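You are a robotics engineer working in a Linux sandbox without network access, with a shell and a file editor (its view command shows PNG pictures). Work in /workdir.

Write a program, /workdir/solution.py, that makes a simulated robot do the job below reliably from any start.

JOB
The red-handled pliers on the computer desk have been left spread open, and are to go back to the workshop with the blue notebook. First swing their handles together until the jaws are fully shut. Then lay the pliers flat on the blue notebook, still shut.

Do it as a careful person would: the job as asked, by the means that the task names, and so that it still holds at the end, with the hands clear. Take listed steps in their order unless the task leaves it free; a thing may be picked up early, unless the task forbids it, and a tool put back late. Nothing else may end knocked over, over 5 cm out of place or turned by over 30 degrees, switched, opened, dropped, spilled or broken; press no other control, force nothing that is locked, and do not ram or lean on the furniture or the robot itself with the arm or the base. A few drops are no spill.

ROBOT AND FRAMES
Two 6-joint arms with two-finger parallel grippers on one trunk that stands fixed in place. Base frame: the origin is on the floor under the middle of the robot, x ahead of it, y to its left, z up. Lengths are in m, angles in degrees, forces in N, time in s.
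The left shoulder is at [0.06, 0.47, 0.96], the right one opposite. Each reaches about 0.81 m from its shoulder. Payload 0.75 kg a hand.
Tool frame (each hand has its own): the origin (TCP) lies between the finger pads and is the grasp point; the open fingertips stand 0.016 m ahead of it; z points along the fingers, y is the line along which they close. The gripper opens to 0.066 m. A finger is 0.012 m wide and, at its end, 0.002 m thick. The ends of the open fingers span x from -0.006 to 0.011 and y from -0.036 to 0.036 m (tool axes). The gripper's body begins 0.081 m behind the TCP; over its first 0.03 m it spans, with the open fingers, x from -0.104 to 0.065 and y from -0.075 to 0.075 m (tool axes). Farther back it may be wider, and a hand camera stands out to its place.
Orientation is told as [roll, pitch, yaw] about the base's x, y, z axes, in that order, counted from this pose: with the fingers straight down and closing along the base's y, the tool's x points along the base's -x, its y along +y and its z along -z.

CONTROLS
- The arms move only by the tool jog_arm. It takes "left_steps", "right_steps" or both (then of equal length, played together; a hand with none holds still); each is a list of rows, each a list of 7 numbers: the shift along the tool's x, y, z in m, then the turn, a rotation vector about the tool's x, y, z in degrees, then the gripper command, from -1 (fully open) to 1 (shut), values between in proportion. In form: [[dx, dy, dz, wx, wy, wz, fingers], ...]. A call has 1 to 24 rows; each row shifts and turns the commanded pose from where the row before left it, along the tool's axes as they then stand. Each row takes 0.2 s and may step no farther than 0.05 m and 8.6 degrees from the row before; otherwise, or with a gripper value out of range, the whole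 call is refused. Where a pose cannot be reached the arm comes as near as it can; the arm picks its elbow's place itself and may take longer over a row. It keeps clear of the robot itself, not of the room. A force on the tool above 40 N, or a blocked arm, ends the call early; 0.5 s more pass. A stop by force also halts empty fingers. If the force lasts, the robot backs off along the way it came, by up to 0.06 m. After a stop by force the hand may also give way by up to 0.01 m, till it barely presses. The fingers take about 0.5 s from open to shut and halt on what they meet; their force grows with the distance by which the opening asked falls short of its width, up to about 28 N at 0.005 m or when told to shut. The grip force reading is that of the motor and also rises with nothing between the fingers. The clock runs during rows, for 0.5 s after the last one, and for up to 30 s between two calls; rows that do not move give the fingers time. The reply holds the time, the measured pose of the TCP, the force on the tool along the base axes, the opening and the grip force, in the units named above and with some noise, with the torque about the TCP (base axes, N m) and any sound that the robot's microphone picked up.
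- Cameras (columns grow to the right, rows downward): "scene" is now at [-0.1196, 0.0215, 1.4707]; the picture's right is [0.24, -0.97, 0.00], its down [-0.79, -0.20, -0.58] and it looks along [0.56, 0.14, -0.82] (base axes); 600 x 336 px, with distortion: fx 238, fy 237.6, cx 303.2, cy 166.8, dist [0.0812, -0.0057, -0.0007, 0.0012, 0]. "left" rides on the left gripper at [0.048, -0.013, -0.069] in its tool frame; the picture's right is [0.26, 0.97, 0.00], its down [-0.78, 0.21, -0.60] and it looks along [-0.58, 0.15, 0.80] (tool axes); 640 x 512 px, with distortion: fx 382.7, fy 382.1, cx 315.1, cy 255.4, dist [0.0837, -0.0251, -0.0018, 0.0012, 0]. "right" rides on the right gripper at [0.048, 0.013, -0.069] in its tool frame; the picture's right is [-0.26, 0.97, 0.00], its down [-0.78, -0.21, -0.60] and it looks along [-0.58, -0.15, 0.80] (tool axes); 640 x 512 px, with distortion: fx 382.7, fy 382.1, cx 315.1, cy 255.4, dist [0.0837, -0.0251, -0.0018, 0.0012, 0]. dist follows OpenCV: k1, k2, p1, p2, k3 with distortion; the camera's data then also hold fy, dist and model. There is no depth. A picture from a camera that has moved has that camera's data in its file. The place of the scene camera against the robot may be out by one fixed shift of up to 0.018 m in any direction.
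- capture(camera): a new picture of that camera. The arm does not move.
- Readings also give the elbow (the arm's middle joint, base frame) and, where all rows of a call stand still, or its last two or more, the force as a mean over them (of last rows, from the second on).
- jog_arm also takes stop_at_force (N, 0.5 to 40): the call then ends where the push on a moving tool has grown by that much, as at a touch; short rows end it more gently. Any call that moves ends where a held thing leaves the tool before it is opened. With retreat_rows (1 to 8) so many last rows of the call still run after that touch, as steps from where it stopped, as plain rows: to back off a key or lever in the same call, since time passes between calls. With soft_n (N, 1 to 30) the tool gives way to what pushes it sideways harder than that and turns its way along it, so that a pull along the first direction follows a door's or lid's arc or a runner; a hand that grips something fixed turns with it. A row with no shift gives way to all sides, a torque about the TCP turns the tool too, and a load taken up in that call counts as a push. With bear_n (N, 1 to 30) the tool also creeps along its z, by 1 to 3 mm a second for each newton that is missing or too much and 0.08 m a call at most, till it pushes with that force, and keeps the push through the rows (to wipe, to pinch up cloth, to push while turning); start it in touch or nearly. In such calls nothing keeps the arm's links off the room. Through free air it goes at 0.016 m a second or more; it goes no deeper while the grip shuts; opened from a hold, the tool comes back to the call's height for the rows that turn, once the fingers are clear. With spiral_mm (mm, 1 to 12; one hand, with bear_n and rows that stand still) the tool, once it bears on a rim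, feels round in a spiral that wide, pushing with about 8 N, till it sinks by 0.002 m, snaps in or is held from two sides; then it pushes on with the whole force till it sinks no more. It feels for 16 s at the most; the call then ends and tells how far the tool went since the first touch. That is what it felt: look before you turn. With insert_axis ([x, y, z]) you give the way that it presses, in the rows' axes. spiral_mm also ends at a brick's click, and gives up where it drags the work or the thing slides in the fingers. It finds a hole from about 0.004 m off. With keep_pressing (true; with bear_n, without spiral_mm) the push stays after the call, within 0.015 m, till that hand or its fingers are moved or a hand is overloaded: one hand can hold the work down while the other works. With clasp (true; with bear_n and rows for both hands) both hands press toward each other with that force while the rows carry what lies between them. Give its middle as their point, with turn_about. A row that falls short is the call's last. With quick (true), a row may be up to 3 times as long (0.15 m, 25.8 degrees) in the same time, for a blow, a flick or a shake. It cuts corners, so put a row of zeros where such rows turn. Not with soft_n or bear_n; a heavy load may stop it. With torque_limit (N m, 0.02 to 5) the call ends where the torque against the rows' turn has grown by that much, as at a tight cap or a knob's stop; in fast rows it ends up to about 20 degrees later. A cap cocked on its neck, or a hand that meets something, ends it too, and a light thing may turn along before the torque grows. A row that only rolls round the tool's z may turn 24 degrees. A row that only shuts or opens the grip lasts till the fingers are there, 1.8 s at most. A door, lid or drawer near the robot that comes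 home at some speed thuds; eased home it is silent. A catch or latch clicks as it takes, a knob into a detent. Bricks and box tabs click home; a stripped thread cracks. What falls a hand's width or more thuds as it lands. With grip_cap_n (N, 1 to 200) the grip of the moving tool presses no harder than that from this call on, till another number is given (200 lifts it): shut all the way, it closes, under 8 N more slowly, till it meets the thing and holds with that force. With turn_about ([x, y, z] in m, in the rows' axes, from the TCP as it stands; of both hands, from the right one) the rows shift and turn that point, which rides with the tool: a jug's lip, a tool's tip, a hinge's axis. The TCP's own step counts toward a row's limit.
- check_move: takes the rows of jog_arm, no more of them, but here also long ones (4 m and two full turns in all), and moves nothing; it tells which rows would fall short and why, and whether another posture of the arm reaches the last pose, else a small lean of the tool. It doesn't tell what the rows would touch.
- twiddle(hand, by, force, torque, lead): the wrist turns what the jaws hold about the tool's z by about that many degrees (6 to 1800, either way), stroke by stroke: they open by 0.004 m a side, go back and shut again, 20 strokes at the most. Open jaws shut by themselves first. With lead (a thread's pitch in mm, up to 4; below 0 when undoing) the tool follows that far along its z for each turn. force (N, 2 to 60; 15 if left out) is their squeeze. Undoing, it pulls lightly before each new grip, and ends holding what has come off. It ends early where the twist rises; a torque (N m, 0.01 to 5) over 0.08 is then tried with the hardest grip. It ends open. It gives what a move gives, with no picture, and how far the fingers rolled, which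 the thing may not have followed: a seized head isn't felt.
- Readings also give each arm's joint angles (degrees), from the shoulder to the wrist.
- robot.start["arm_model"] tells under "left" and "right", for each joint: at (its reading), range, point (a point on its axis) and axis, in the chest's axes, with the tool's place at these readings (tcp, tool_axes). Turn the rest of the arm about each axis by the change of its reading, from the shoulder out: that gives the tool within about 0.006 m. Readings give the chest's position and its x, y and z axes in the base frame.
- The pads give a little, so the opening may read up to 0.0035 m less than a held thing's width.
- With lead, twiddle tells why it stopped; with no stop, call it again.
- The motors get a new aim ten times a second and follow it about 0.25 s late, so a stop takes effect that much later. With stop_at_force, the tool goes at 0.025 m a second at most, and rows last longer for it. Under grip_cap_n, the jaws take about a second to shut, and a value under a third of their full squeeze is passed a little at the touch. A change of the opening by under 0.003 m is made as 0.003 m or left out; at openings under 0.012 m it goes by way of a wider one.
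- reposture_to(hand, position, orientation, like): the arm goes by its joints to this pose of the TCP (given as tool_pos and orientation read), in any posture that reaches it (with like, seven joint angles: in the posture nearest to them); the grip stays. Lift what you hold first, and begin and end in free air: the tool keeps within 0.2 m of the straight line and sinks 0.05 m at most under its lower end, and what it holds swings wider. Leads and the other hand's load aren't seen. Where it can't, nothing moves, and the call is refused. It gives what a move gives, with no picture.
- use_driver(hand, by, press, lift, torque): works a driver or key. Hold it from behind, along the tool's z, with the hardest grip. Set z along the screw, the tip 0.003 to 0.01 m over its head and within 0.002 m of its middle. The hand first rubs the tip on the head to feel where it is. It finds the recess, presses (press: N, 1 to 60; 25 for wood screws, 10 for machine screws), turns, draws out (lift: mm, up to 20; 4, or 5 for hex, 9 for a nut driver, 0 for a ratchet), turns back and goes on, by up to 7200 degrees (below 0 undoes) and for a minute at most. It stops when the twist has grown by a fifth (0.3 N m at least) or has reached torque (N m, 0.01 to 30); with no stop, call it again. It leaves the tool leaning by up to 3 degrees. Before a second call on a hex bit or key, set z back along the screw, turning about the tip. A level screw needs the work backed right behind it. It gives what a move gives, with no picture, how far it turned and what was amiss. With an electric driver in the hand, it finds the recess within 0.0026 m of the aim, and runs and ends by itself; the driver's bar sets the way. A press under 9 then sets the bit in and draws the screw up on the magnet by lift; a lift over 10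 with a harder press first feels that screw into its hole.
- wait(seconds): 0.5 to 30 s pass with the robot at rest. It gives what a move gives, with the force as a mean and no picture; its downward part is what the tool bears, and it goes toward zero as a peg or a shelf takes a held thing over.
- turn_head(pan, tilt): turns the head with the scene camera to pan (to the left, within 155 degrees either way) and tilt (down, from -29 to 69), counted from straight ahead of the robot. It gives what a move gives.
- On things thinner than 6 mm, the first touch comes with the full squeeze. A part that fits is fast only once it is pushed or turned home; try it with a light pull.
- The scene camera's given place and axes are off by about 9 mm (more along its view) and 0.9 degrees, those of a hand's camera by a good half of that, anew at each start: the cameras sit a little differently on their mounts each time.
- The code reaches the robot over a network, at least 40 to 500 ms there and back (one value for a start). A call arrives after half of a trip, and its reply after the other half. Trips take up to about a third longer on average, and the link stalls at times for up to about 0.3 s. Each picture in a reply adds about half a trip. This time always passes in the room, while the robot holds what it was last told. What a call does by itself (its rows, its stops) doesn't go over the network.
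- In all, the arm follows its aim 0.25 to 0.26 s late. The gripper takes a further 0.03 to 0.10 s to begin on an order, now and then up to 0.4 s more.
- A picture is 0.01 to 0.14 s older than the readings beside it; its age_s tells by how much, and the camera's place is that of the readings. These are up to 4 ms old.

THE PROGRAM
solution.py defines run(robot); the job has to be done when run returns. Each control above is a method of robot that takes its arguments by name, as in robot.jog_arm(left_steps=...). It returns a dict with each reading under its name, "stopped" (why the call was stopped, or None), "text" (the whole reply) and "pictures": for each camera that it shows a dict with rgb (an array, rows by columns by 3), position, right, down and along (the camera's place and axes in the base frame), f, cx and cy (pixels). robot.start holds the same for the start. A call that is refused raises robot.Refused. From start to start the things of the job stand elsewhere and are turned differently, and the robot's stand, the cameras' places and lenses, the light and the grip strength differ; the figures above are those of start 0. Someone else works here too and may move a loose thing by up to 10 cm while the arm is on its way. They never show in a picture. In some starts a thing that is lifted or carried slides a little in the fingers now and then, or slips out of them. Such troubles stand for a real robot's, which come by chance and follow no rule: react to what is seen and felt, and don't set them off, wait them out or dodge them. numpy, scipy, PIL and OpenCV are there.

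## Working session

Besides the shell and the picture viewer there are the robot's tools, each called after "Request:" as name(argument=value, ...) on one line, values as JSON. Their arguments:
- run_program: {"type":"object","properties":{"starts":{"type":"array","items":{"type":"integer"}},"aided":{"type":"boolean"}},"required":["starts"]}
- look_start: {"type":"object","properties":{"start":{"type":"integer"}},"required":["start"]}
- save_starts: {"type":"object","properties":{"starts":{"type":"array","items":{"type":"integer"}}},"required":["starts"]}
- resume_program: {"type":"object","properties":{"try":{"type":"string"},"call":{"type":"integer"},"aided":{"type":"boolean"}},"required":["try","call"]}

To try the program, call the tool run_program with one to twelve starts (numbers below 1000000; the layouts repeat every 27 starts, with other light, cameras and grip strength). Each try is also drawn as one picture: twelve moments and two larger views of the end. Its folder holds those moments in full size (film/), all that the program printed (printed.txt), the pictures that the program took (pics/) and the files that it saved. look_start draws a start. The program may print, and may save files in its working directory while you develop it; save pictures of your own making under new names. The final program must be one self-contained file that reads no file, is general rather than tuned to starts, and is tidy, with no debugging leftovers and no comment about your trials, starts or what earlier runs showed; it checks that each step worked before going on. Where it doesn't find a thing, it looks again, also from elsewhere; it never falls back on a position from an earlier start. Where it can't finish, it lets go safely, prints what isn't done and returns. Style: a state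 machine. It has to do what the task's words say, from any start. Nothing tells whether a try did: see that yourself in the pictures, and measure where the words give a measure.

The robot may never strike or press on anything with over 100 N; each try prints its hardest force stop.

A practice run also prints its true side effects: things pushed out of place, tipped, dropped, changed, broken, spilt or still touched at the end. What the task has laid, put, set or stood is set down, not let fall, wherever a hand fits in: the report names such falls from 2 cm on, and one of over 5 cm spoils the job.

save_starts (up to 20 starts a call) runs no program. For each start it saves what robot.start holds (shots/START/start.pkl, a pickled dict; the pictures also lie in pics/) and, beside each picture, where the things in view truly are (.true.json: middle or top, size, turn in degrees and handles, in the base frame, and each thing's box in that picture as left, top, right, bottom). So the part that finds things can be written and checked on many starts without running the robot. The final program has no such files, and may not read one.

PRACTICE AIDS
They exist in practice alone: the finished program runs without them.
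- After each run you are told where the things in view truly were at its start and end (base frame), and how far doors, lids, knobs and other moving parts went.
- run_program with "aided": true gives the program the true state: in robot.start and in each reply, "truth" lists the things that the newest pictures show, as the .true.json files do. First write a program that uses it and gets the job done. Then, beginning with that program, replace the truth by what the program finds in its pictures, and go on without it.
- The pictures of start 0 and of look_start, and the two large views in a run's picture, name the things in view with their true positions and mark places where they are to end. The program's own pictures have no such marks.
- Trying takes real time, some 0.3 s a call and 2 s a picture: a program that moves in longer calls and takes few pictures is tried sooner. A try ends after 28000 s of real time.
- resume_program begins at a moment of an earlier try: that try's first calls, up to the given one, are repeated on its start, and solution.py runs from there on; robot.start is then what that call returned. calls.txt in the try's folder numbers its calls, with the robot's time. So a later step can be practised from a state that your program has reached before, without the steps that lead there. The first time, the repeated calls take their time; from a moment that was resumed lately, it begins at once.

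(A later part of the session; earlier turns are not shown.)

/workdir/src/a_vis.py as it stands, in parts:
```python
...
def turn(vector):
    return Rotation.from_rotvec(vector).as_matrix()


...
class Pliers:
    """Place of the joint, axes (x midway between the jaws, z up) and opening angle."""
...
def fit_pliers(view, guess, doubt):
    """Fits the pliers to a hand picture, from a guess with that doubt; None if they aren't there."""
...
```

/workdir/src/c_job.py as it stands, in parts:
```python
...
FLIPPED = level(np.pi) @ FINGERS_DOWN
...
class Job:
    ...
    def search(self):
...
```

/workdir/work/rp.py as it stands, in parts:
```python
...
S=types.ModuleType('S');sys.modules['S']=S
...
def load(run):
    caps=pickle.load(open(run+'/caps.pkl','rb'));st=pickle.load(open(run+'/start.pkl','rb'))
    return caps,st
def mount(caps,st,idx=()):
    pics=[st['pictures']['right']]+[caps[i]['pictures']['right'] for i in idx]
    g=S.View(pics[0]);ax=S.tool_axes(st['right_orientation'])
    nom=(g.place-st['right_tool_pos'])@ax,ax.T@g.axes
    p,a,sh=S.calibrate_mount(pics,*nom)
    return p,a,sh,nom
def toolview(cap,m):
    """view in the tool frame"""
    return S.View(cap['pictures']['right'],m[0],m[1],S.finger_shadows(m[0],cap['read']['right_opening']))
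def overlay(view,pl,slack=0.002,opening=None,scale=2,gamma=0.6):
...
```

```bash
cd /workdir && awk '/State.GRASP/{f=1} f' runs/010_start9/log.txt | grep -v "fit \[" | sed 's/ lean\[[^]]*\]//' | cut -c1-150 | head -120
```

```text
State.GRASP 61.9
   move [ 0.364 -0.113  0.816] off [ 0.1 -1.2 -0.9] [-0.   0.6  0.1]
  track [ 0.3693 -0.1504  0.7636] h97.4 z[-0.013 -0.009] s-0.2 tool[-21.8   0.9  58.7] | T [0.367, -0.146, 0.762] [0.0, 0.0, 1.0] 0.0 99.0
   move [ 0.368 -0.144  0.797] off [ 0.5 -1.6 -4.4] [-0.1  0.1 -0.1]
   move [ 0.368 -0.144  0.797] off [-0.3  0.7 -0.3] [0.1 0.  0. ]
  track [ 0.3694 -0.1495  0.7644] h97.3 z[-0.003 -0.007] s-0.5 tool[ 2.   1.1 32.7] | T [0.367, -0.146, 0.762] [0.0, 0.0, 1.0] 0.0 99.0
   move [ 0.369 -0.149  0.776] off [-0.6  1.8  3.2] [-0.1 -0.1 -0.1]
   move [ 0.369 -0.149  0.776] off [-0.8 -0.5 -3.2] [-0.3  0.3  0.2]
   move [ 0.369 -0.149  0.776] off [-0.1  0.4 -1.4] [-0.1  0.1  0.2]
  track [ 0.3691 -0.1494  0.7642] h97.3 z[0.001 0.003] s-0.5 tool[ 1.5 -0.  10.6] | T [0.367, -0.146, 0.762] [0.0, 0.0, 1.0] 0.0 99.0
  residual [-0.  -0.   1.1]
  hold 0.0216 30.2 0 [ 0.3691 -0.1497  0.7644] h96.9 z[ 0.004 -0.008] s0.1 tool[ 1.1 -0.4 10.7] | T [0.367, -0.147, 0.762] [0.0, -0.01, 1.0] -0.0 98.0
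State.LIFT 79.1
   move [ 0.369 -0.148  0.805] off [0.6 0.4 0. ] [-0.   0.1 -0.2]
  hold 0.0216 30.7 0 [ 0.3697 -0.1497  0.7942] h97.0 z[ 0.015 -0.061] s0.1 tool[ 0.8 -0.4 10.9] | T [0.367, -0.146, 0.792] [0.01, -0.06, 1.0] -0.0 98.
State.CARRY 82.0
  plan [ 0.563 -0.214  0.794] 270.0 0.018 0.065
STOPPED stopped in row 11 (right hand): the held thing left the tool; the commanded pose is now the measured one
State.BACK_OFF 86.0
   move [ 0.411 -0.166  0.846] off [-1.7 -0.5 -4.4] [-0.4  0.5  0.1]
State.SURVEY 92.6
   move [ 0.385 -0.161  0.908] off [0.  0.1 0. ] [ 0.1 -0.5 -0.4]
  survey 0.94 [ 0.4025 -0.1632  0.7593] h141.7 z[-0.073 -0.053] s1.2 tool[-25.4   0.6 147.5] | T [0.4, -0.157, 0.764] [-0.12, -0.11, 0.99] 1.2 142.0
State.SURVEY 94.7
   move [ 0.355 -0.142  0.895] off [0.9 0.6 0.7] [-0.  -0.  -0.1]
  survey 0.98 [ 0.3937 -0.1721  0.7568] h141.7 z[-0.06  -0.031] s1.6 tool[-48.8  -0.4 138.8] | T [0.4, -0.157, 0.764] [-0.12, -0.11, 0.99] 1.2 142.0
State.GRASP 97.7
   move [ 0.357 -0.152  0.811] off [-1.1 -0.2 -5.2] [-0.6  0.5  0.1]
  track [ 0.4018 -0.167   0.7577] h141.5 z[-0.021 -0.016] s1.4 tool[-30.8  16.7  58.2] | T [0.4, -0.157, 0.764] [-0.12, -0.11, 0.99] 1.2 142.0
State.BACK_OFF 100.7
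   move [ 0.347 -0.146  0.844] off [0.6 1.1 4.2] [0.3 0.2 0.1]
State.SURVEY 104.8
   move [ 0.348 -0.147  0.892] off [ 1.7  0.6 -1.9] [-0.2 -0.5 -0.3]
  survey 0.97 [ 0.389  -0.1739  0.7539] h141.7 z[-0.018 -0.011] s1.6 tool[-45.    0.1 136.7] | T [0.4, -0.157, 0.764] [-0.12, -0.11, 0.99] 1.2 142.0
State.GRASP 106.9
   move [ 0.358 -0.151  0.809] off [-1.7 -2.3  1.6] [ 0.   0.2 -0. ]
  track [ 0.4014 -0.1679  0.7575] h141.4 z[-0.023 -0.012] s1.5 tool[-28.6  15.5  62.9] | T [0.4, -0.157, 0.764] [-0.12, -0.11, 0.99] 1.2 142.0
   move [ 0.395 -0.164  0.79 ] off [ 0.5  0.  -0.1] [-0.1  0.   0.3]
  track [ 0.4025 -0.1641  0.7619] h141.5 z[-0.016 -0.018] s0.8 tool[ 2.4  3.3 28.7] | T [0.4, -0.157, 0.764] [-0.12, -0.11, 0.99] 1.2 142.0
   move [ 0.401 -0.164  0.774] off [-0.4 -1.   2.2] [-0.3 -0.1 -0.2]
   move [ 0.401 -0.164  0.774] off [-0.3 -0.3  2. ] [-0.   0.2  0.4]
   move [ 0.401 -0.164  0.774] off [0.8 0.6 2. ] [0.1 0.1 0.4]
   move [ 0.401 -0.164  0.774] off [1.3 0.9 2.2] [ 0.1 -0.5  0.1]
  track [ 0.4068 -0.1601  0.7625] h140.1 z[-0.023 -0.014] s0.5 tool[ 2.1  4.3 13.5] | T [0.403, -0.155, 0.764] [-0.13, -0.11, 0.99] 1.1 141.0
  residual [-0.1 -4.4 -1.8]
   move [ 0.406 -0.159  0.774] off [-1.  -3.4  1.4] [-0.5  0.4 -0.5]
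   move [ 0.406 -0.159  0.774] off [-0.1 -1.3  1.4] [-0.2  0.1  0.2]
   move [ 0.406 -0.159  0.774] off [1.6 0.2 1.8] [ 0.1 -0.4  0.2]
   move [ 0.406 -0.159  0.774] off [2.1 1.1 1.7] [-0.2 -0.4  0.3]
  track [ 0.4127 -0.1544  0.7628] h137.2 z[-0.033 -0.012] s0.2 tool[ 2.4  5.9 13.1] | T [0.41, -0.15, 0.764] [-0.14, -0.11, 0.98] 1.0 138.0
  residual [ 0.5 -5.9 -1.6]
STOPPED stopped in row 3 (right hand): the force on the tool passed its limit at 40 N (the readings are from after the stop); the commanded pose is no
State.BACK_OFF 129.4
   move [ 0.401 -0.151  0.815] off [1.  2.9 2.9] [ 0.6 -0.3  0.6]
State.SURVEY 133.2
   move [ 0.374 -0.125  0.898] off [-0.4  0.9 -0.3] [-0.1 -0.4 -0.3]
  survey 0.98 [ 0.3974 -0.1652  0.7587] h136.6 z[-0.029 -0.013] s1.1 tool[-43.2 -19.  139.5] | T [0.411, -0.148, 0.764] [-0.14, -0.11, 0.98] 0.9 137.0
State.GRASP 135.5
   move [ 0.368 -0.14   0.813] off [ -5.   -4.6 -10.1] [-0.7  0.9  0.1]
  track [ 0.4124 -0.158   0.7574] h136.5 z[-0.039 -0.014] s1.1 tool[-31.5  23.2  56.4] | T [0.411, -0.148, 0.764] [-0.14, -0.11, 0.98] 0.9 137.0
State.BACK_OFF 138.4
   move [ 0.355 -0.137  0.842] off [-0.4 -0.3  1.7] [0.2 0.1 0. ]
State.SURVEY 142.8
   move [ 0.359 -0.135  0.894] off [ 2.5 -1.8  1.3] [-0.2 -0.2 -0.4]
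  survey 0.97 [ 0.3983 -0.1657  0.7551] h136.6 z[-0.03  -0.007] s1.2 tool[-44.4  -0.1 141. ] | T [0.411, -0.148, 0.764] [-0.14, -0.11, 0.98] 0.9 137.0
State.GRASP 144.8
   move [ 0.369 -0.14   0.81 ] off [-1.7 -0.7 -3.3] [-0.1  0.2  0. ]
  track [ 0.4125 -0.1581  0.7581] h136.4 z[-0.036 -0.018] s1.2 tool[-30.4  17.   59. ] | T [0.411, -0.148, 0.764] [-0.14, -0.11, 0.98] 0.9 137.0
State.BACK_OFF 147.8
   move [ 0.359 -0.134  0.845] off [ 0.3 -1.4 -0.9] [-0.1  0.4  0.6]
State.SURVEY 152.1
   move [ 0.36  -0.134  0.89 ] off [2.3 0.9 1.8] [ 0.  -0.3 -0.7]
  survey 0.97 [ 0.3991 -0.1637  0.7547] h136.4 z[-0.032 -0.017] s1.3 tool[-45.6  -0.6 138. ] | T [0.411, -0.148, 0.764] [-0.14, -0.11, 0.98] 0.9 137.0
State.GRASP 154.2
   move [ 0.37  -0.139  0.809] off [-0.4  2.4  1.1] [ 0.1 -0.1  0.4]
  track [ 0.412  -0.1586  0.7584] h136.5 z[-0.04  -0.019] s1.2 tool[-30.2  10.8  63.1] | T [0.411, -0.148, 0.764] [-0.14, -0.11, 0.98] 0.9 137.0
   move [ 0.406 -0.154  0.791] off [-1.3 -4.4 -1.8] [-0.4  0.4 -0.1]
   move [ 0.406 -0.154  0.791] off [-1.1 -0.4 -1.1] [-0.1  0.1 -0. ]
  track [ 0.4129 -0.1548  0.7623] h136.5 z[-0.033 -0.026] s0.6 tool[ 1.8  4.7 28.6] | T [0.411, -0.148, 0.764] [-0.14, -0.11, 0.98] 0.9 137.0
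   move [ 0.412 -0.154  0.774] off [-0.6  0.3  2.7] [-0.2  0.   0.3]
   move [ 0.412 -0.154  0.774] off [0.9 1.2 2.7] [ 0.2 -0.2  0.2]
   move [ 0.412 -0.154  0.774] off [1.1 1.  2.7] [ 0.4 -0.3 -0.1]
   move [ 0.412 -0.154  0.774] off [1.2 1.  2.9] [ 0.3 -0.1 -0.2]
  track [ 0.4157 -0.1523  0.7633] h136.1 z[-0.034 -0.022] s0.2 tool[ 2.3  2.1 13.6] | T [0.413, -0.147, 0.764] [-0.14, -0.11, 0.98] 0.8 137.0
  residual [-0.  -2.2 -2. ]
  hold 0.0216 31.1 -0.005 [ 0.4171 -0.1563  0.7635] h136.2 z[-0.008 -0.012] s0.1 tool[-0.6 -1.6 14.4] | T [0.414, -0.15, 0.765] [-0.15, -0.11, 0.98] 0
State.LIFT 173.7
STOPPED stopped in row 7 (right hand): the held thing left the tool; the commanded pose is now the measured one
State.BACK_OFF 177.1
   move [ 0.406 -0.144  0.844] off [-1.4  1.9  0.1] [-0.1  0.2  0. ]
State.SURVEY 183.5
   move [ 0.383 -0.123  0.905] off [ 1.6 -1.3  0.6] [-0.6 -0.2 -0.4]
  survey 0.97 [ 0.3977 -0.1605  0.759 ] h135.8 z[-0.033 -0.016] s0.3 tool[-34.1 -18.2 146.3] | T [0.413, -0.143, 0.764] [-0.14, -0.11, 0.98] 0.0 137.0
State.GRASP 185.6
   move [ 0.369 -0.135  0.814] off [-0.9 -1.6 -5.5] [-0.6  0.7  0. ]
  track [ 0.4134 -0.1534  0.7588] h135.6 z[-0.038 -0.017] s0.1 tool[-29.6  18.6  59.9] | T [0.413, -0.143, 0.764] [-0.14, -0.11, 0.98] 0.0 137.0
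State.BACK_OFF 188.6
   move [ 0.36  -0.13   0.847] off [-1.2 -0.   2.3] [0.6 0.  0.2]
State.SURVEY 192.7
   move [ 0.36  -0.13   0.894] off [ 1.3  0.5 -0.6] [-0.3 -0.4 -0.1]
  survey 0.98 [ 0.4005 -0.16    0.7553] h135.9 z[-0.031 -0.011] s0.3 tool[-47.    0.7 139.5] | T [0.413, -0.143, 0.764] [-0.14, -0.11, 0.98] 0.0 137.0
State.GRASP 194.8
   move [ 0.371 -0.134  0.81 ] off [ 0.1 -1.9 -1.5] [-0.1  0.5 -0.1]
  track [ 0.413  -0.1532  0.7587] h135.6 z[-0.034 -0.02 ] s0.3 tool[-27.2  15.2  59.4] | T [0.413, -0.143, 0.764] [-0.14, -0.11, 0.98] 0.0 137.0
   move [ 0.407 -0.149  0.792] off [-0.8 -4.2 -3.9] [-0.3  0.4  0.3]
   move [ 0.407 -0.149  0.792] off [-0.1  2.4  3.5] [ 0.2 -0.3 -0. ]
   move [ 0.407 -0.149  0.792] off [-0.7  0.7 -0.8] [-0.1  0.2  0. ]
  track [ 0.4143 -0.1497  0.7626] h135.7 z[-0.036 -0.025] s-0.3 tool[ 1.1  3.7 29.1] | T [0.413, -0.143, 0.764] [-0.14, -0.11, 0.98] 0.0 137.0
   move [ 0.413 -0.149  0.774] off [-1.6 -0.5  2.4] [-0.3  0.1  0.1]
   move [ 0.413 -0.149  0.774] off [0.2 0.5 2.4] [ 0.3 -0.2 -0.1]
   move [ 0.413 -0.149  0.774] off [0.6 1.  2.2] [ 0.2 -0.   0.2]
   move [ 0.413 -0.149  0.774] off [0.8 1.4 2.6] [ 0.1 -0.5  0.5]
  track [ 0.4192 -0.1469  0.7631] h134.8 z[-0.042 -0.024] s-0.3 tool[ 0.8  3.7 14.3] | T [0.416, -0.141, 0.764] [-0.15, -0.11, 0.98] -0.0 136.0
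  residual [-1.7 -3.8 -2.3]
   move [ 0.418 -0.146  0.775] off [-2.1 -1.3  1.5] [-0.3  0.4  0.1]
   move [ 0.418 -0.146  0.775] off [-0.8 -0.4  1.5] [-0.1 -0.  -0.1]
  track [ 0.4215 -0.1446  0.7631] h134.3 z[-0.047 -0.025] s-0.6 tool[ 2.1  4.  13.3] | T [0.419, -0.14, 0.764] [-0.16, -0.11, 0.98] -0.0 135.0
  residual [-0.2 -4.  -1.7]
STOPPED stopped in row 3 (right hand): the force on the tool passed its limit at 40 N (the readings are from after the stop); the commanded pose is no
State.BACK_OFF 217.2
```

```bash
cd /workdir && python3 - <<'EOF'
import re
for s in (1,2,3,4,6,7,8,9,10,11):
    L=[l for l in open(f'runs/010_start{s}/log.txt').read().split('\n') if 'fit [' not in l]
    out=[];last=None;st=None
    for i,l in enumerate(L):
        if l.startswith('State'): st=l.split()[0][6:10]
        if l.startswith('  track') and 'NONE' not in l: last=re.search(r'tool\[([^]]*)\]',l).group(1).split()
        if l.startswith('  squeeze'): out.append(f"SQ{last}->{l.split()[-2]}")
        if l.startswith('STOP'): out.append(f'X{st}'+(str(last) if st=='SHUT' else ''))
        if l.startswith('  hold'):
            m=re.search(r'tool\[([^]]*)\]',l);T=re.search(r'T \[[^]]*\] \[([^]]*)\]',l).group(1).split(',')[:2]
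            out.append(f"{st[0]}({l.split()[2]}N {' '.join(m.group(1).split()) if m else 'NONE'} T{','.join(T).replace(' ','')})")
    print(s,' '.join(out).replace("'",""))
EOF
awk '/State.CARRY/{f=1} f' runs/010_start1/log.txt | grep -v "move" | sed 's/ lean\[[^]]*\]//' | cut -c1-150 | head -42
```

```text
1 SQ[15.9, -0., 11.1]->17.4 SQ[17.6, -0.8, 11.6]->-0.0 G(30.1N 0.7 -0.6 13. T0.0,0.0) L(30.5N 1. -0.5 12.7 T0.01,0.0) C(29.7N NONE T0.01,-0.06) G(30.1N 1. -0.8 12.4 T0.0,0.0) L(30.2N NONE T0.0,-0.01) G(30.2N 0.2 -0.9 13.5 T-0.01,0.0) L(30.9N NONE T0.0,-0.01) G(32.1N 1. -0.8 11.2 T0.0,0.0) L(32.1N 1.2 -1.1 11. T0.0,0.0) C(31.9N 1.3 -0.8 10.8 T-0.01,-0.02)
2 XSHUT[15.5, -0.2, 11.2] G(30.3N 1.4 -0.3 9.7 T0.01,-0.01) L(30.7N 1.5 -0.3 9.5 T0.02,-0.01) C(30.0N 1.8 -0.3 9.5 T0.03,-0.02)
3 SQ[15.5, -0.8, 11.2]->15.7 SQ[17.4, -1., 11.8]->-0.0 G(33.4N 0.3 -0.6 13.1 T0.0,-0.01) XLIFT G(32.6N 1. -0.5 12.3 T0.0,-0.01) L(33.7N 1.3 -0.4 11.9 T0.0,-0.01) XCARR G(30.9N 0.8 0.3 13.2 T0.0,-0.01) L(30.9N 0.7 0.5 13.2 T0.0,-0.01) C(30.4N 0.5 0.5 13.5 T0.07,0.04)
4 SQ[15.5, 0.4, 11.2]->11.2 SQ[21.2, 0.3, 10.9]->-0.0 G(32.1N 0.5 -0.7 11.5 T0.01,-0.01) L(31.7N 0.8 -0.7 11.1 T0.01,0.0) C(31.4N 0.9 -0.9 11. T-0.02,-0.02)
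6 SQ[15.5, 0., 10.6]->-0.0 G(30.3N 1.4 -0.4 12.2 T0.01,-0.01) L(30.3N 1.6 -0.4 11.9 T0.01,-0.02) C(30.0N 2.2 1.3 12.1 T0.04,-0.08)
7 SQ[14.1, -0.8, 10.1]->-0.0 G(22.8N 1.4 -0.5 10.1 T0.02,-0.03) L(22.7N 1.6 -0.4 9.8 T0.02,-0.03) C(21.9N 1.7 1.3 10.3 T0.05,-0.05)
8 XSHUT[15.4, -0.4, 11.5] G(22.7N 1.1 -0.5 11.4 T0.01,-0.02) L(23.1N 1.2 -0.4 11.2 T0.01,-0.03) C(22.9N 1.8 0.8 10.9 T0.01,-0.07)
9 SQ[13.5, -0.4, 11.2]->17.2 XSHUT[16.9, -1., 11.] G(30.2N 1.1 -0.4 10.7 T0.0,-0.01) L(30.7N 0.8 -0.4 10.9 T0.01,-0.06) XCARR XGRAS G(31.1N -0.6 -1.6 14.4 T-0.15,-0.11) XLIFT XGRAS G(30.3N 0.3 0.1 12.8 T-0.14,-0.11) L(30.3N 0.3 0.2 12.9 T-0.14,-0.11) C(31.0N 0.4 0.4 12.8 T-0.17,-0.03)
10 SQ[15.6, 0.2, 11.4]->13.3 SQ[19.4, 0.1, 11.5]->-0.0 G(33.7N 1. -0.4 13.7 T0.0,-0.01) XLIFT G(32.5N 1.2 -0.5 14. T0.0,-0.01) XLIFT G(32.1N 1. -0.5 12.1 T0.01,-0.02) L(32.3N 1.3 -0.4 11.7 T0.01,-0.02) C(31.5N 1.4 0.4 11.8 T0.0,0.06)
11 XSHUT[14.5, -0.3, 9.9] G(25.1N 1.2 -0.7 8.2 T0.01,-0.02) L(24.7N 1.5 -0.7 7.9 T0.01,-0.01) C(25.3N 1.9 0.6 7.9 T0.06,-0.03)
State.CARRY 68.8
  plan [ 0.533 -0.176  0.791] 182.0 0.018 0.098
   fit [(8, 16), (10, 12), (6, 12)]
   fit [(9, 16), (10, 12), (6, 12)]
   fit [(8, 15), (10, 12), (6, 12)]
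   fit [(7, 12), (2, 12), (2, 12)]
   fit [(8, 12), (11, 12), (3, 12)]
  hold 0.0216 29.7 0.01 NONE | T [0.535, -0.186, 0.787] [0.01, -0.06, 1.0] -0.0 179.0
State.BACK_OFF 75.5
  down 0.0149 | T [0.537, -0.186, 0.772] [-0.04, -0.06, 1.0] -0.0 179.0
State.SURVEY 90.8
   fit [(58, 58), (12, 12), (12, 12)]
  survey 0.97 [ 0.5412 -0.1812  0.7696] h-178.8 z[-0.034  0.033] s0.1 tool[-52.7  -7.3 134.6] | T [0.537, -0.185, 0.772] [0.0, 0.0, 1.0] -0.0 179.0
State.GRASP 93.0
   fit [(58, 58), (12, 12), (12, 12)]
  track [ 0.5351 -0.1711  0.7723] h-177.9 z[ 0.011 -0.005] s0.2 tool[-22.1   7.8  59.2] | T [0.537, -0.185, 0.772] [0.0, 0.0, 1.0] -0.0 179.0
   fit [(58, 58), (12, 12), (8, 12)]
  track [ 0.5352 -0.1743  0.7747] h-177.6 z[0.005 0.009] s-0.4 tool[ 1.6 -3.4 31.9] | T [0.537, -0.185, 0.772] [0.0, 0.0, 1.0] -0.0 179.0
   fit [(51, 58), (12, 12), (6, 12)]
  track [ 0.5348 -0.174   0.775 ] h-177.5 z[-0.     0.003] s-0.7 tool[ 4.  -0.6 11.6] | T [0.537, -0.185, 0.772] [0.0, 0.0, 1.0] -0.0 179.0
  residual [ 2.1  0.5 -0.5]
   fit [(10, 16), (10, 12), (8, 12)]
  hold 0.0216 30.1 0 [ 0.5375 -0.1751  0.7753] h-177.8 z[0.018 0.001] s0.1 tool[ 1.  -0.8 12.4] | T [0.54, -0.186, 0.772] [0.0, 0.0, 1.0] -0.0 178.0
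State.LIFT 104.4
   fit [(9, 17), (11, 12), (5, 12)]
   fit [(6, 16), (10, 12), (5, 12)]
   fit [(8, 15), (10, 12), (5, 12)]
   fit [(5, 13), (10, 12), (5, 12)]
   fit [(8, 12), (10, 12), (3, 12)]
  hold 0.0216 30.2 0.01 NONE | T [0.539, -0.185, 0.788] [0.0, -0.01, 1.0] -0.0 178.0
State.BACK_OFF 108.2
  down 0.0162 | T [0.54, -0.186, 0.772] [-0.01, 0.0, 1.0] -0.0 178.0
State.SURVEY 123.3
   fit [(58, 58), (12, 12), (12, 12)]
  survey 0.97 [ 0.5416 -0.1768  0.7693] h-179.6 z[-0.018  0.008] s0.1 tool[-48.8  -4.6 136.8] | T [0.54, -0.186, 0.772] [0.0, 0.0, 1.0] 0.0 178.0
State.GRASP 125.5
   fit [(0, 58), (0, 12), (0, 12)]
  track NONE | T [0.54, -0.139, 0.772] [0.0, 0.0, 1.0] 0.0 175.0
State.BACK_OFF 128.2
State.SURVEY 132.0
   fit [(31, 31), (12, 12), (12, 12)]
  survey 0.58 [ 0.5376 -0.1278  0.7688] h177.2 z[-0.006 -0.009] s1.3 tool[-47.7  48.2 132.4] | T [0.54, -0.139, 0.772] [0.0, 0.0, 1.0] 0.0 175.0
```

```bash
cd /workdir/work && cat > t5.py <<'EOF'
from rp import *
run=sys.argv[1]
caps,st=load(run);m=pickle.load(open(run+'/mount.pkl','rb'))
idx=[i for i,c in enumerate(caps) if 'right' in c['pictures'] and 0.015<c['read']['right_opening']<0.025]
print(idx)
S.DBG=print
ax=(S.FLIPPED@S.turn([0,-np.radians(15),0])).T
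ims=[]
for i in [idx[int(a)] for a in sys.argv[2:]]:
    v=toolview(caps[i],m)
    g=S.Pliers(np.array([0.001,-0.0006,0.0125]),ax,0.0)
    p=S.fit_pliers(v,g,S.HELD)
    ims.append(overlay(v,p or g,opening=caps[i]['read']['right_opening'])[:1000,330:980])
cv2.imwrite('a.png',np.hstack(ims))
EOF
python3 t5.py ../runs/010_start1 1 3 5
```

```text
[17, 18, 19, 20, 25, 26, 27, 35, 36, 37, 42, 43, 44, 46]
   fit [(13, 13), (12, 12), (10, 12)]
   fit [(11, 16), (11, 12), (10, 12)]
   fit [(10, 16), (10, 12), (5, 12)]
```

View /workdir/work/a.png

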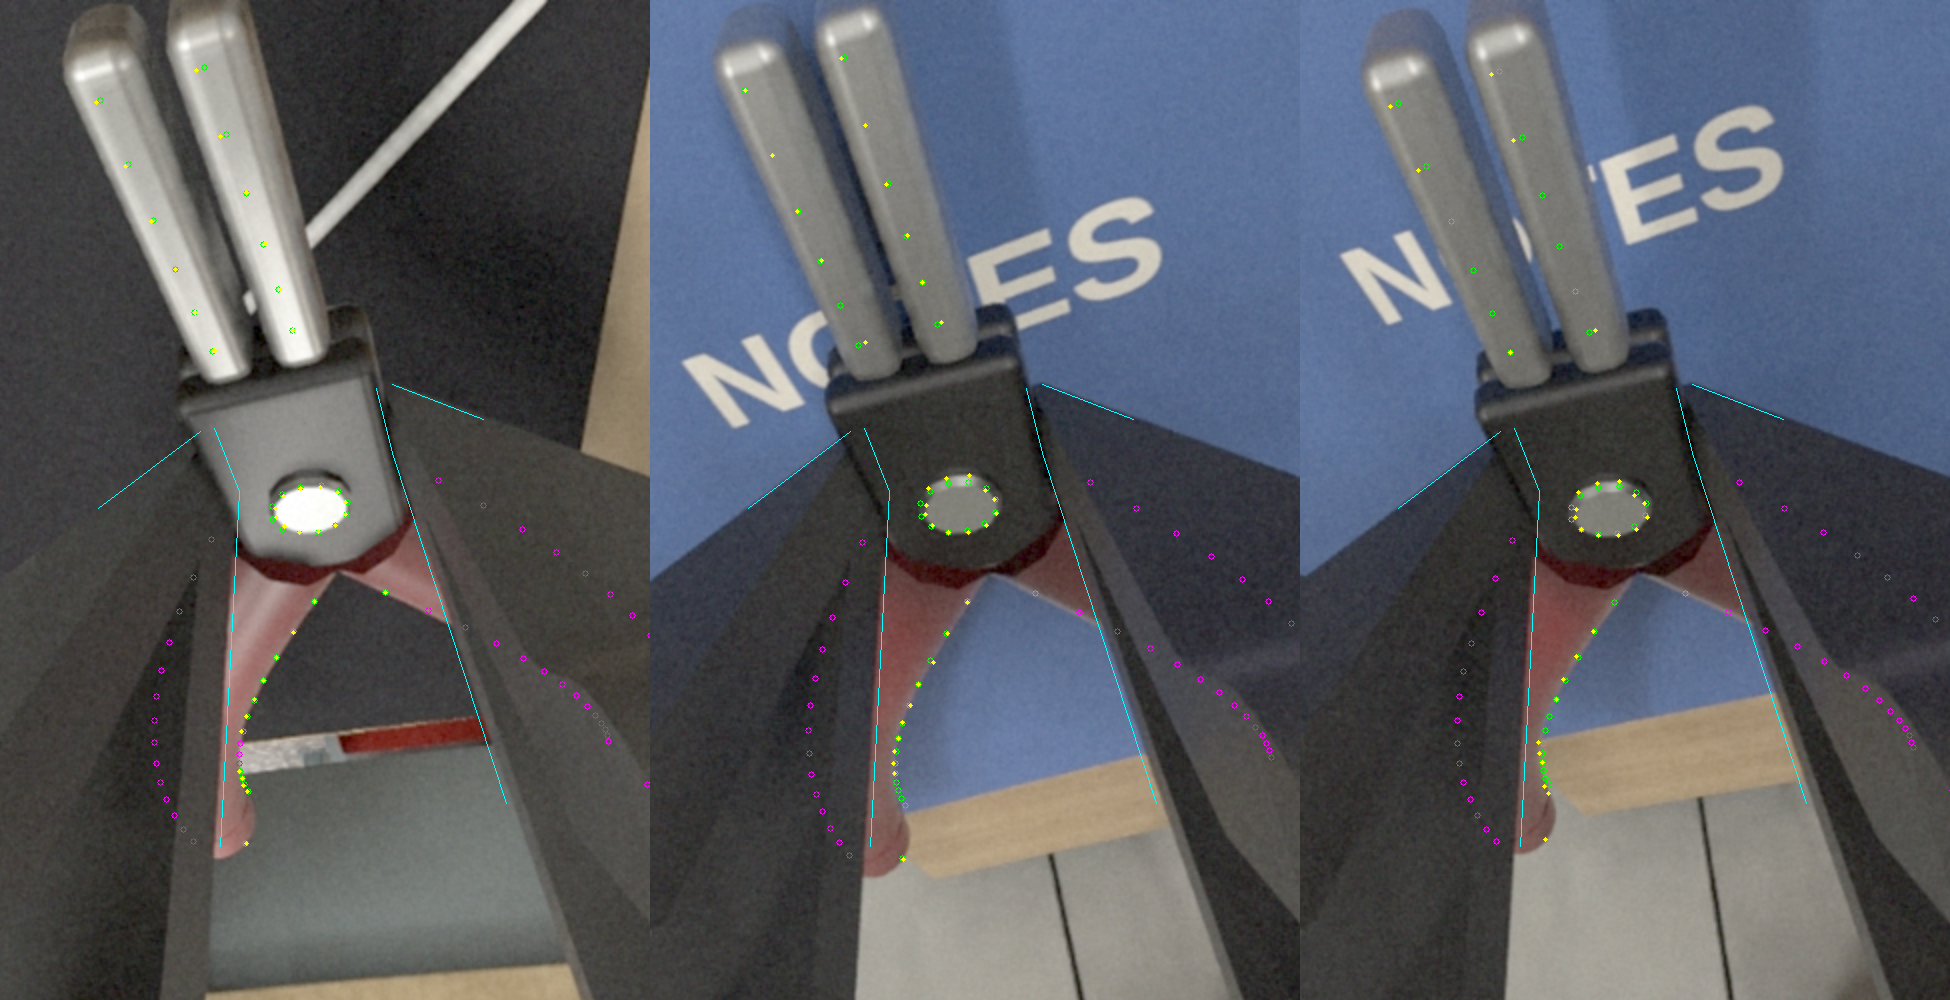

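```bash
cd /workdir && python3 - <<'EOF'
import re,pickle,numpy as np
np.set_printoptions(suppress=True,precision=1,linewidth=200)
num=lambda s:np.array([float(x) for x in re.findall(r'-?\d+\.?\d*',s)])
for s in (1,2,3,4,6,7,8,9,10,11):
    L=[l for l in open(f'runs/010_start{s}/log.txt').read().split('\n') if 'fit [' not in l]
    st=pickle.load(open(f'runs/010_start{s}/start.pkl','rb'));T={t['name']:t for t in st['truth']}
    nb=np.array(T['notebook']['centre'][:2]);pv=np.array(T["pliers' moving handle"]['pivot'][:2])
    sc=num([l for l in L if l.startswith('  scene')][0])[:2];n0=num([l for l in L if l.startswith('  notebook')][0])[:2]
    sh=num([l for l in L if l.startswith('  match')][0])[:2]
    tr=[l for l in L if l.startswith('  track')][2];trk=num(tr)[:2]-num(tr.split('| T')[1])[:2]
    plan=num([l for l in L if l.startswith('  plan')][-1]);end=num([l for l in L if l.startswith('  survey')][-1].split('| T')[1])
    h=[l for l in L if l.startswith('  hold')][-1];hold=num(h.split('[')[1])[:3];ht=num(h.split('| T')[1])
    print(s,'scene pl',(sc-pv)*1e3,'nb',(n0-nb)*1e3,'| nb+shift',(n0+sh-nb)*1e3,'| close-track',trk*1e3,'alt',(n0-sc+pv+trk-nb)*1e3,'| held-true',(hold-ht[:3])*1e3,'drift',(end[:2]-ht[:2])*1e3,'yaw',round((end[7]-plan[3]+180)%360-180), 'z',ht[2])
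EOF
```

```text
1 scene pl [ 3. 20.] nb [ 4. 25.] | nb+shift [ 1. 13.] | close-track [-4.8  9.7] alt [-3.8 14.7] | held-true [-2.6 10.5  3.5] drift [2. 0.] yaw -4 z 0.792
2 scene pl [23.  5.] nb [29.  4.] | nb+shift [ 8. -5.] | close-track [-0.6 -0.3] alt [ 5.4 -1.3] | held-true [-0.3 -1.9  0.8] drift [1. 0.] yaw -2 z 0.794
3 scene pl [ -4. -10.] nb [ -5. -10.] | nb+shift [-5.  2.] | close-track [-0.9  3.2] alt [-1.9  3.2] | held-true [0.6 0.8 1.4] drift [1. 2.] yaw 4 z 0.788
4 scene pl [26. -7.] nb [28. -4.] | nb+shift [ 4. -4.] | close-track [ 1.3 -1.6] alt [3.3 1.4] | held-true [ 1.  -2.6  0.2] drift [3. 1.] yaw 4 z 0.793
6 scene pl [11. -5.] nb [13.  0.] | nb+shift [7. 6.] | close-track [-0.7  4.3] alt [1.3 9.3] | held-true [-3.   1.3 -2.4] drift [3. 1.] yaw -1 z 0.798
7 scene pl [5. 5.] nb [10. 10.] | nb+shift [ 4. 13.] | close-track [-2.8 10.8] alt [ 2.2 15.8] | held-true [-1.5  3.5 -1.5] drift [5. 3.] yaw 2 z 0.794
8 scene pl [-18.  -4.] nb [-16.  -2.] | nb+shift [5. 1.] | close-track [-1.8  1.4] alt [0.2 3.4] | held-true [-2.5  1.6 -1.3] drift [4. 1.] yaw -1 z 0.796
9 scene pl [11.  7.] nb [19. 12.] | nb+shift [10. -3.] | close-track [ 2.4 -2.5] alt [10.4  2.5] | held-true [-2.1  0.7 -3.1] drift [8. 0.] yaw 0 z 0.794
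10 scene pl [ -1. -22.] nb [  1. -20.] | nb+shift [ 7. -8.] | close-track [ 3.  -5.2] alt [ 5.  -3.2] | held-true [ 0.6 -2.5  0.6] drift [3. 1.] yaw 3 z 0.794
11 scene pl [ 6. -1.] nb [23.  4.] | nb+shift [11. -5.] | close-track [ 0.5 -4.2] alt [17.5  0.8] | held-true [ 0.8 -2.7  3.3] drift [2. 1.] yaw -1 z 0.789
```

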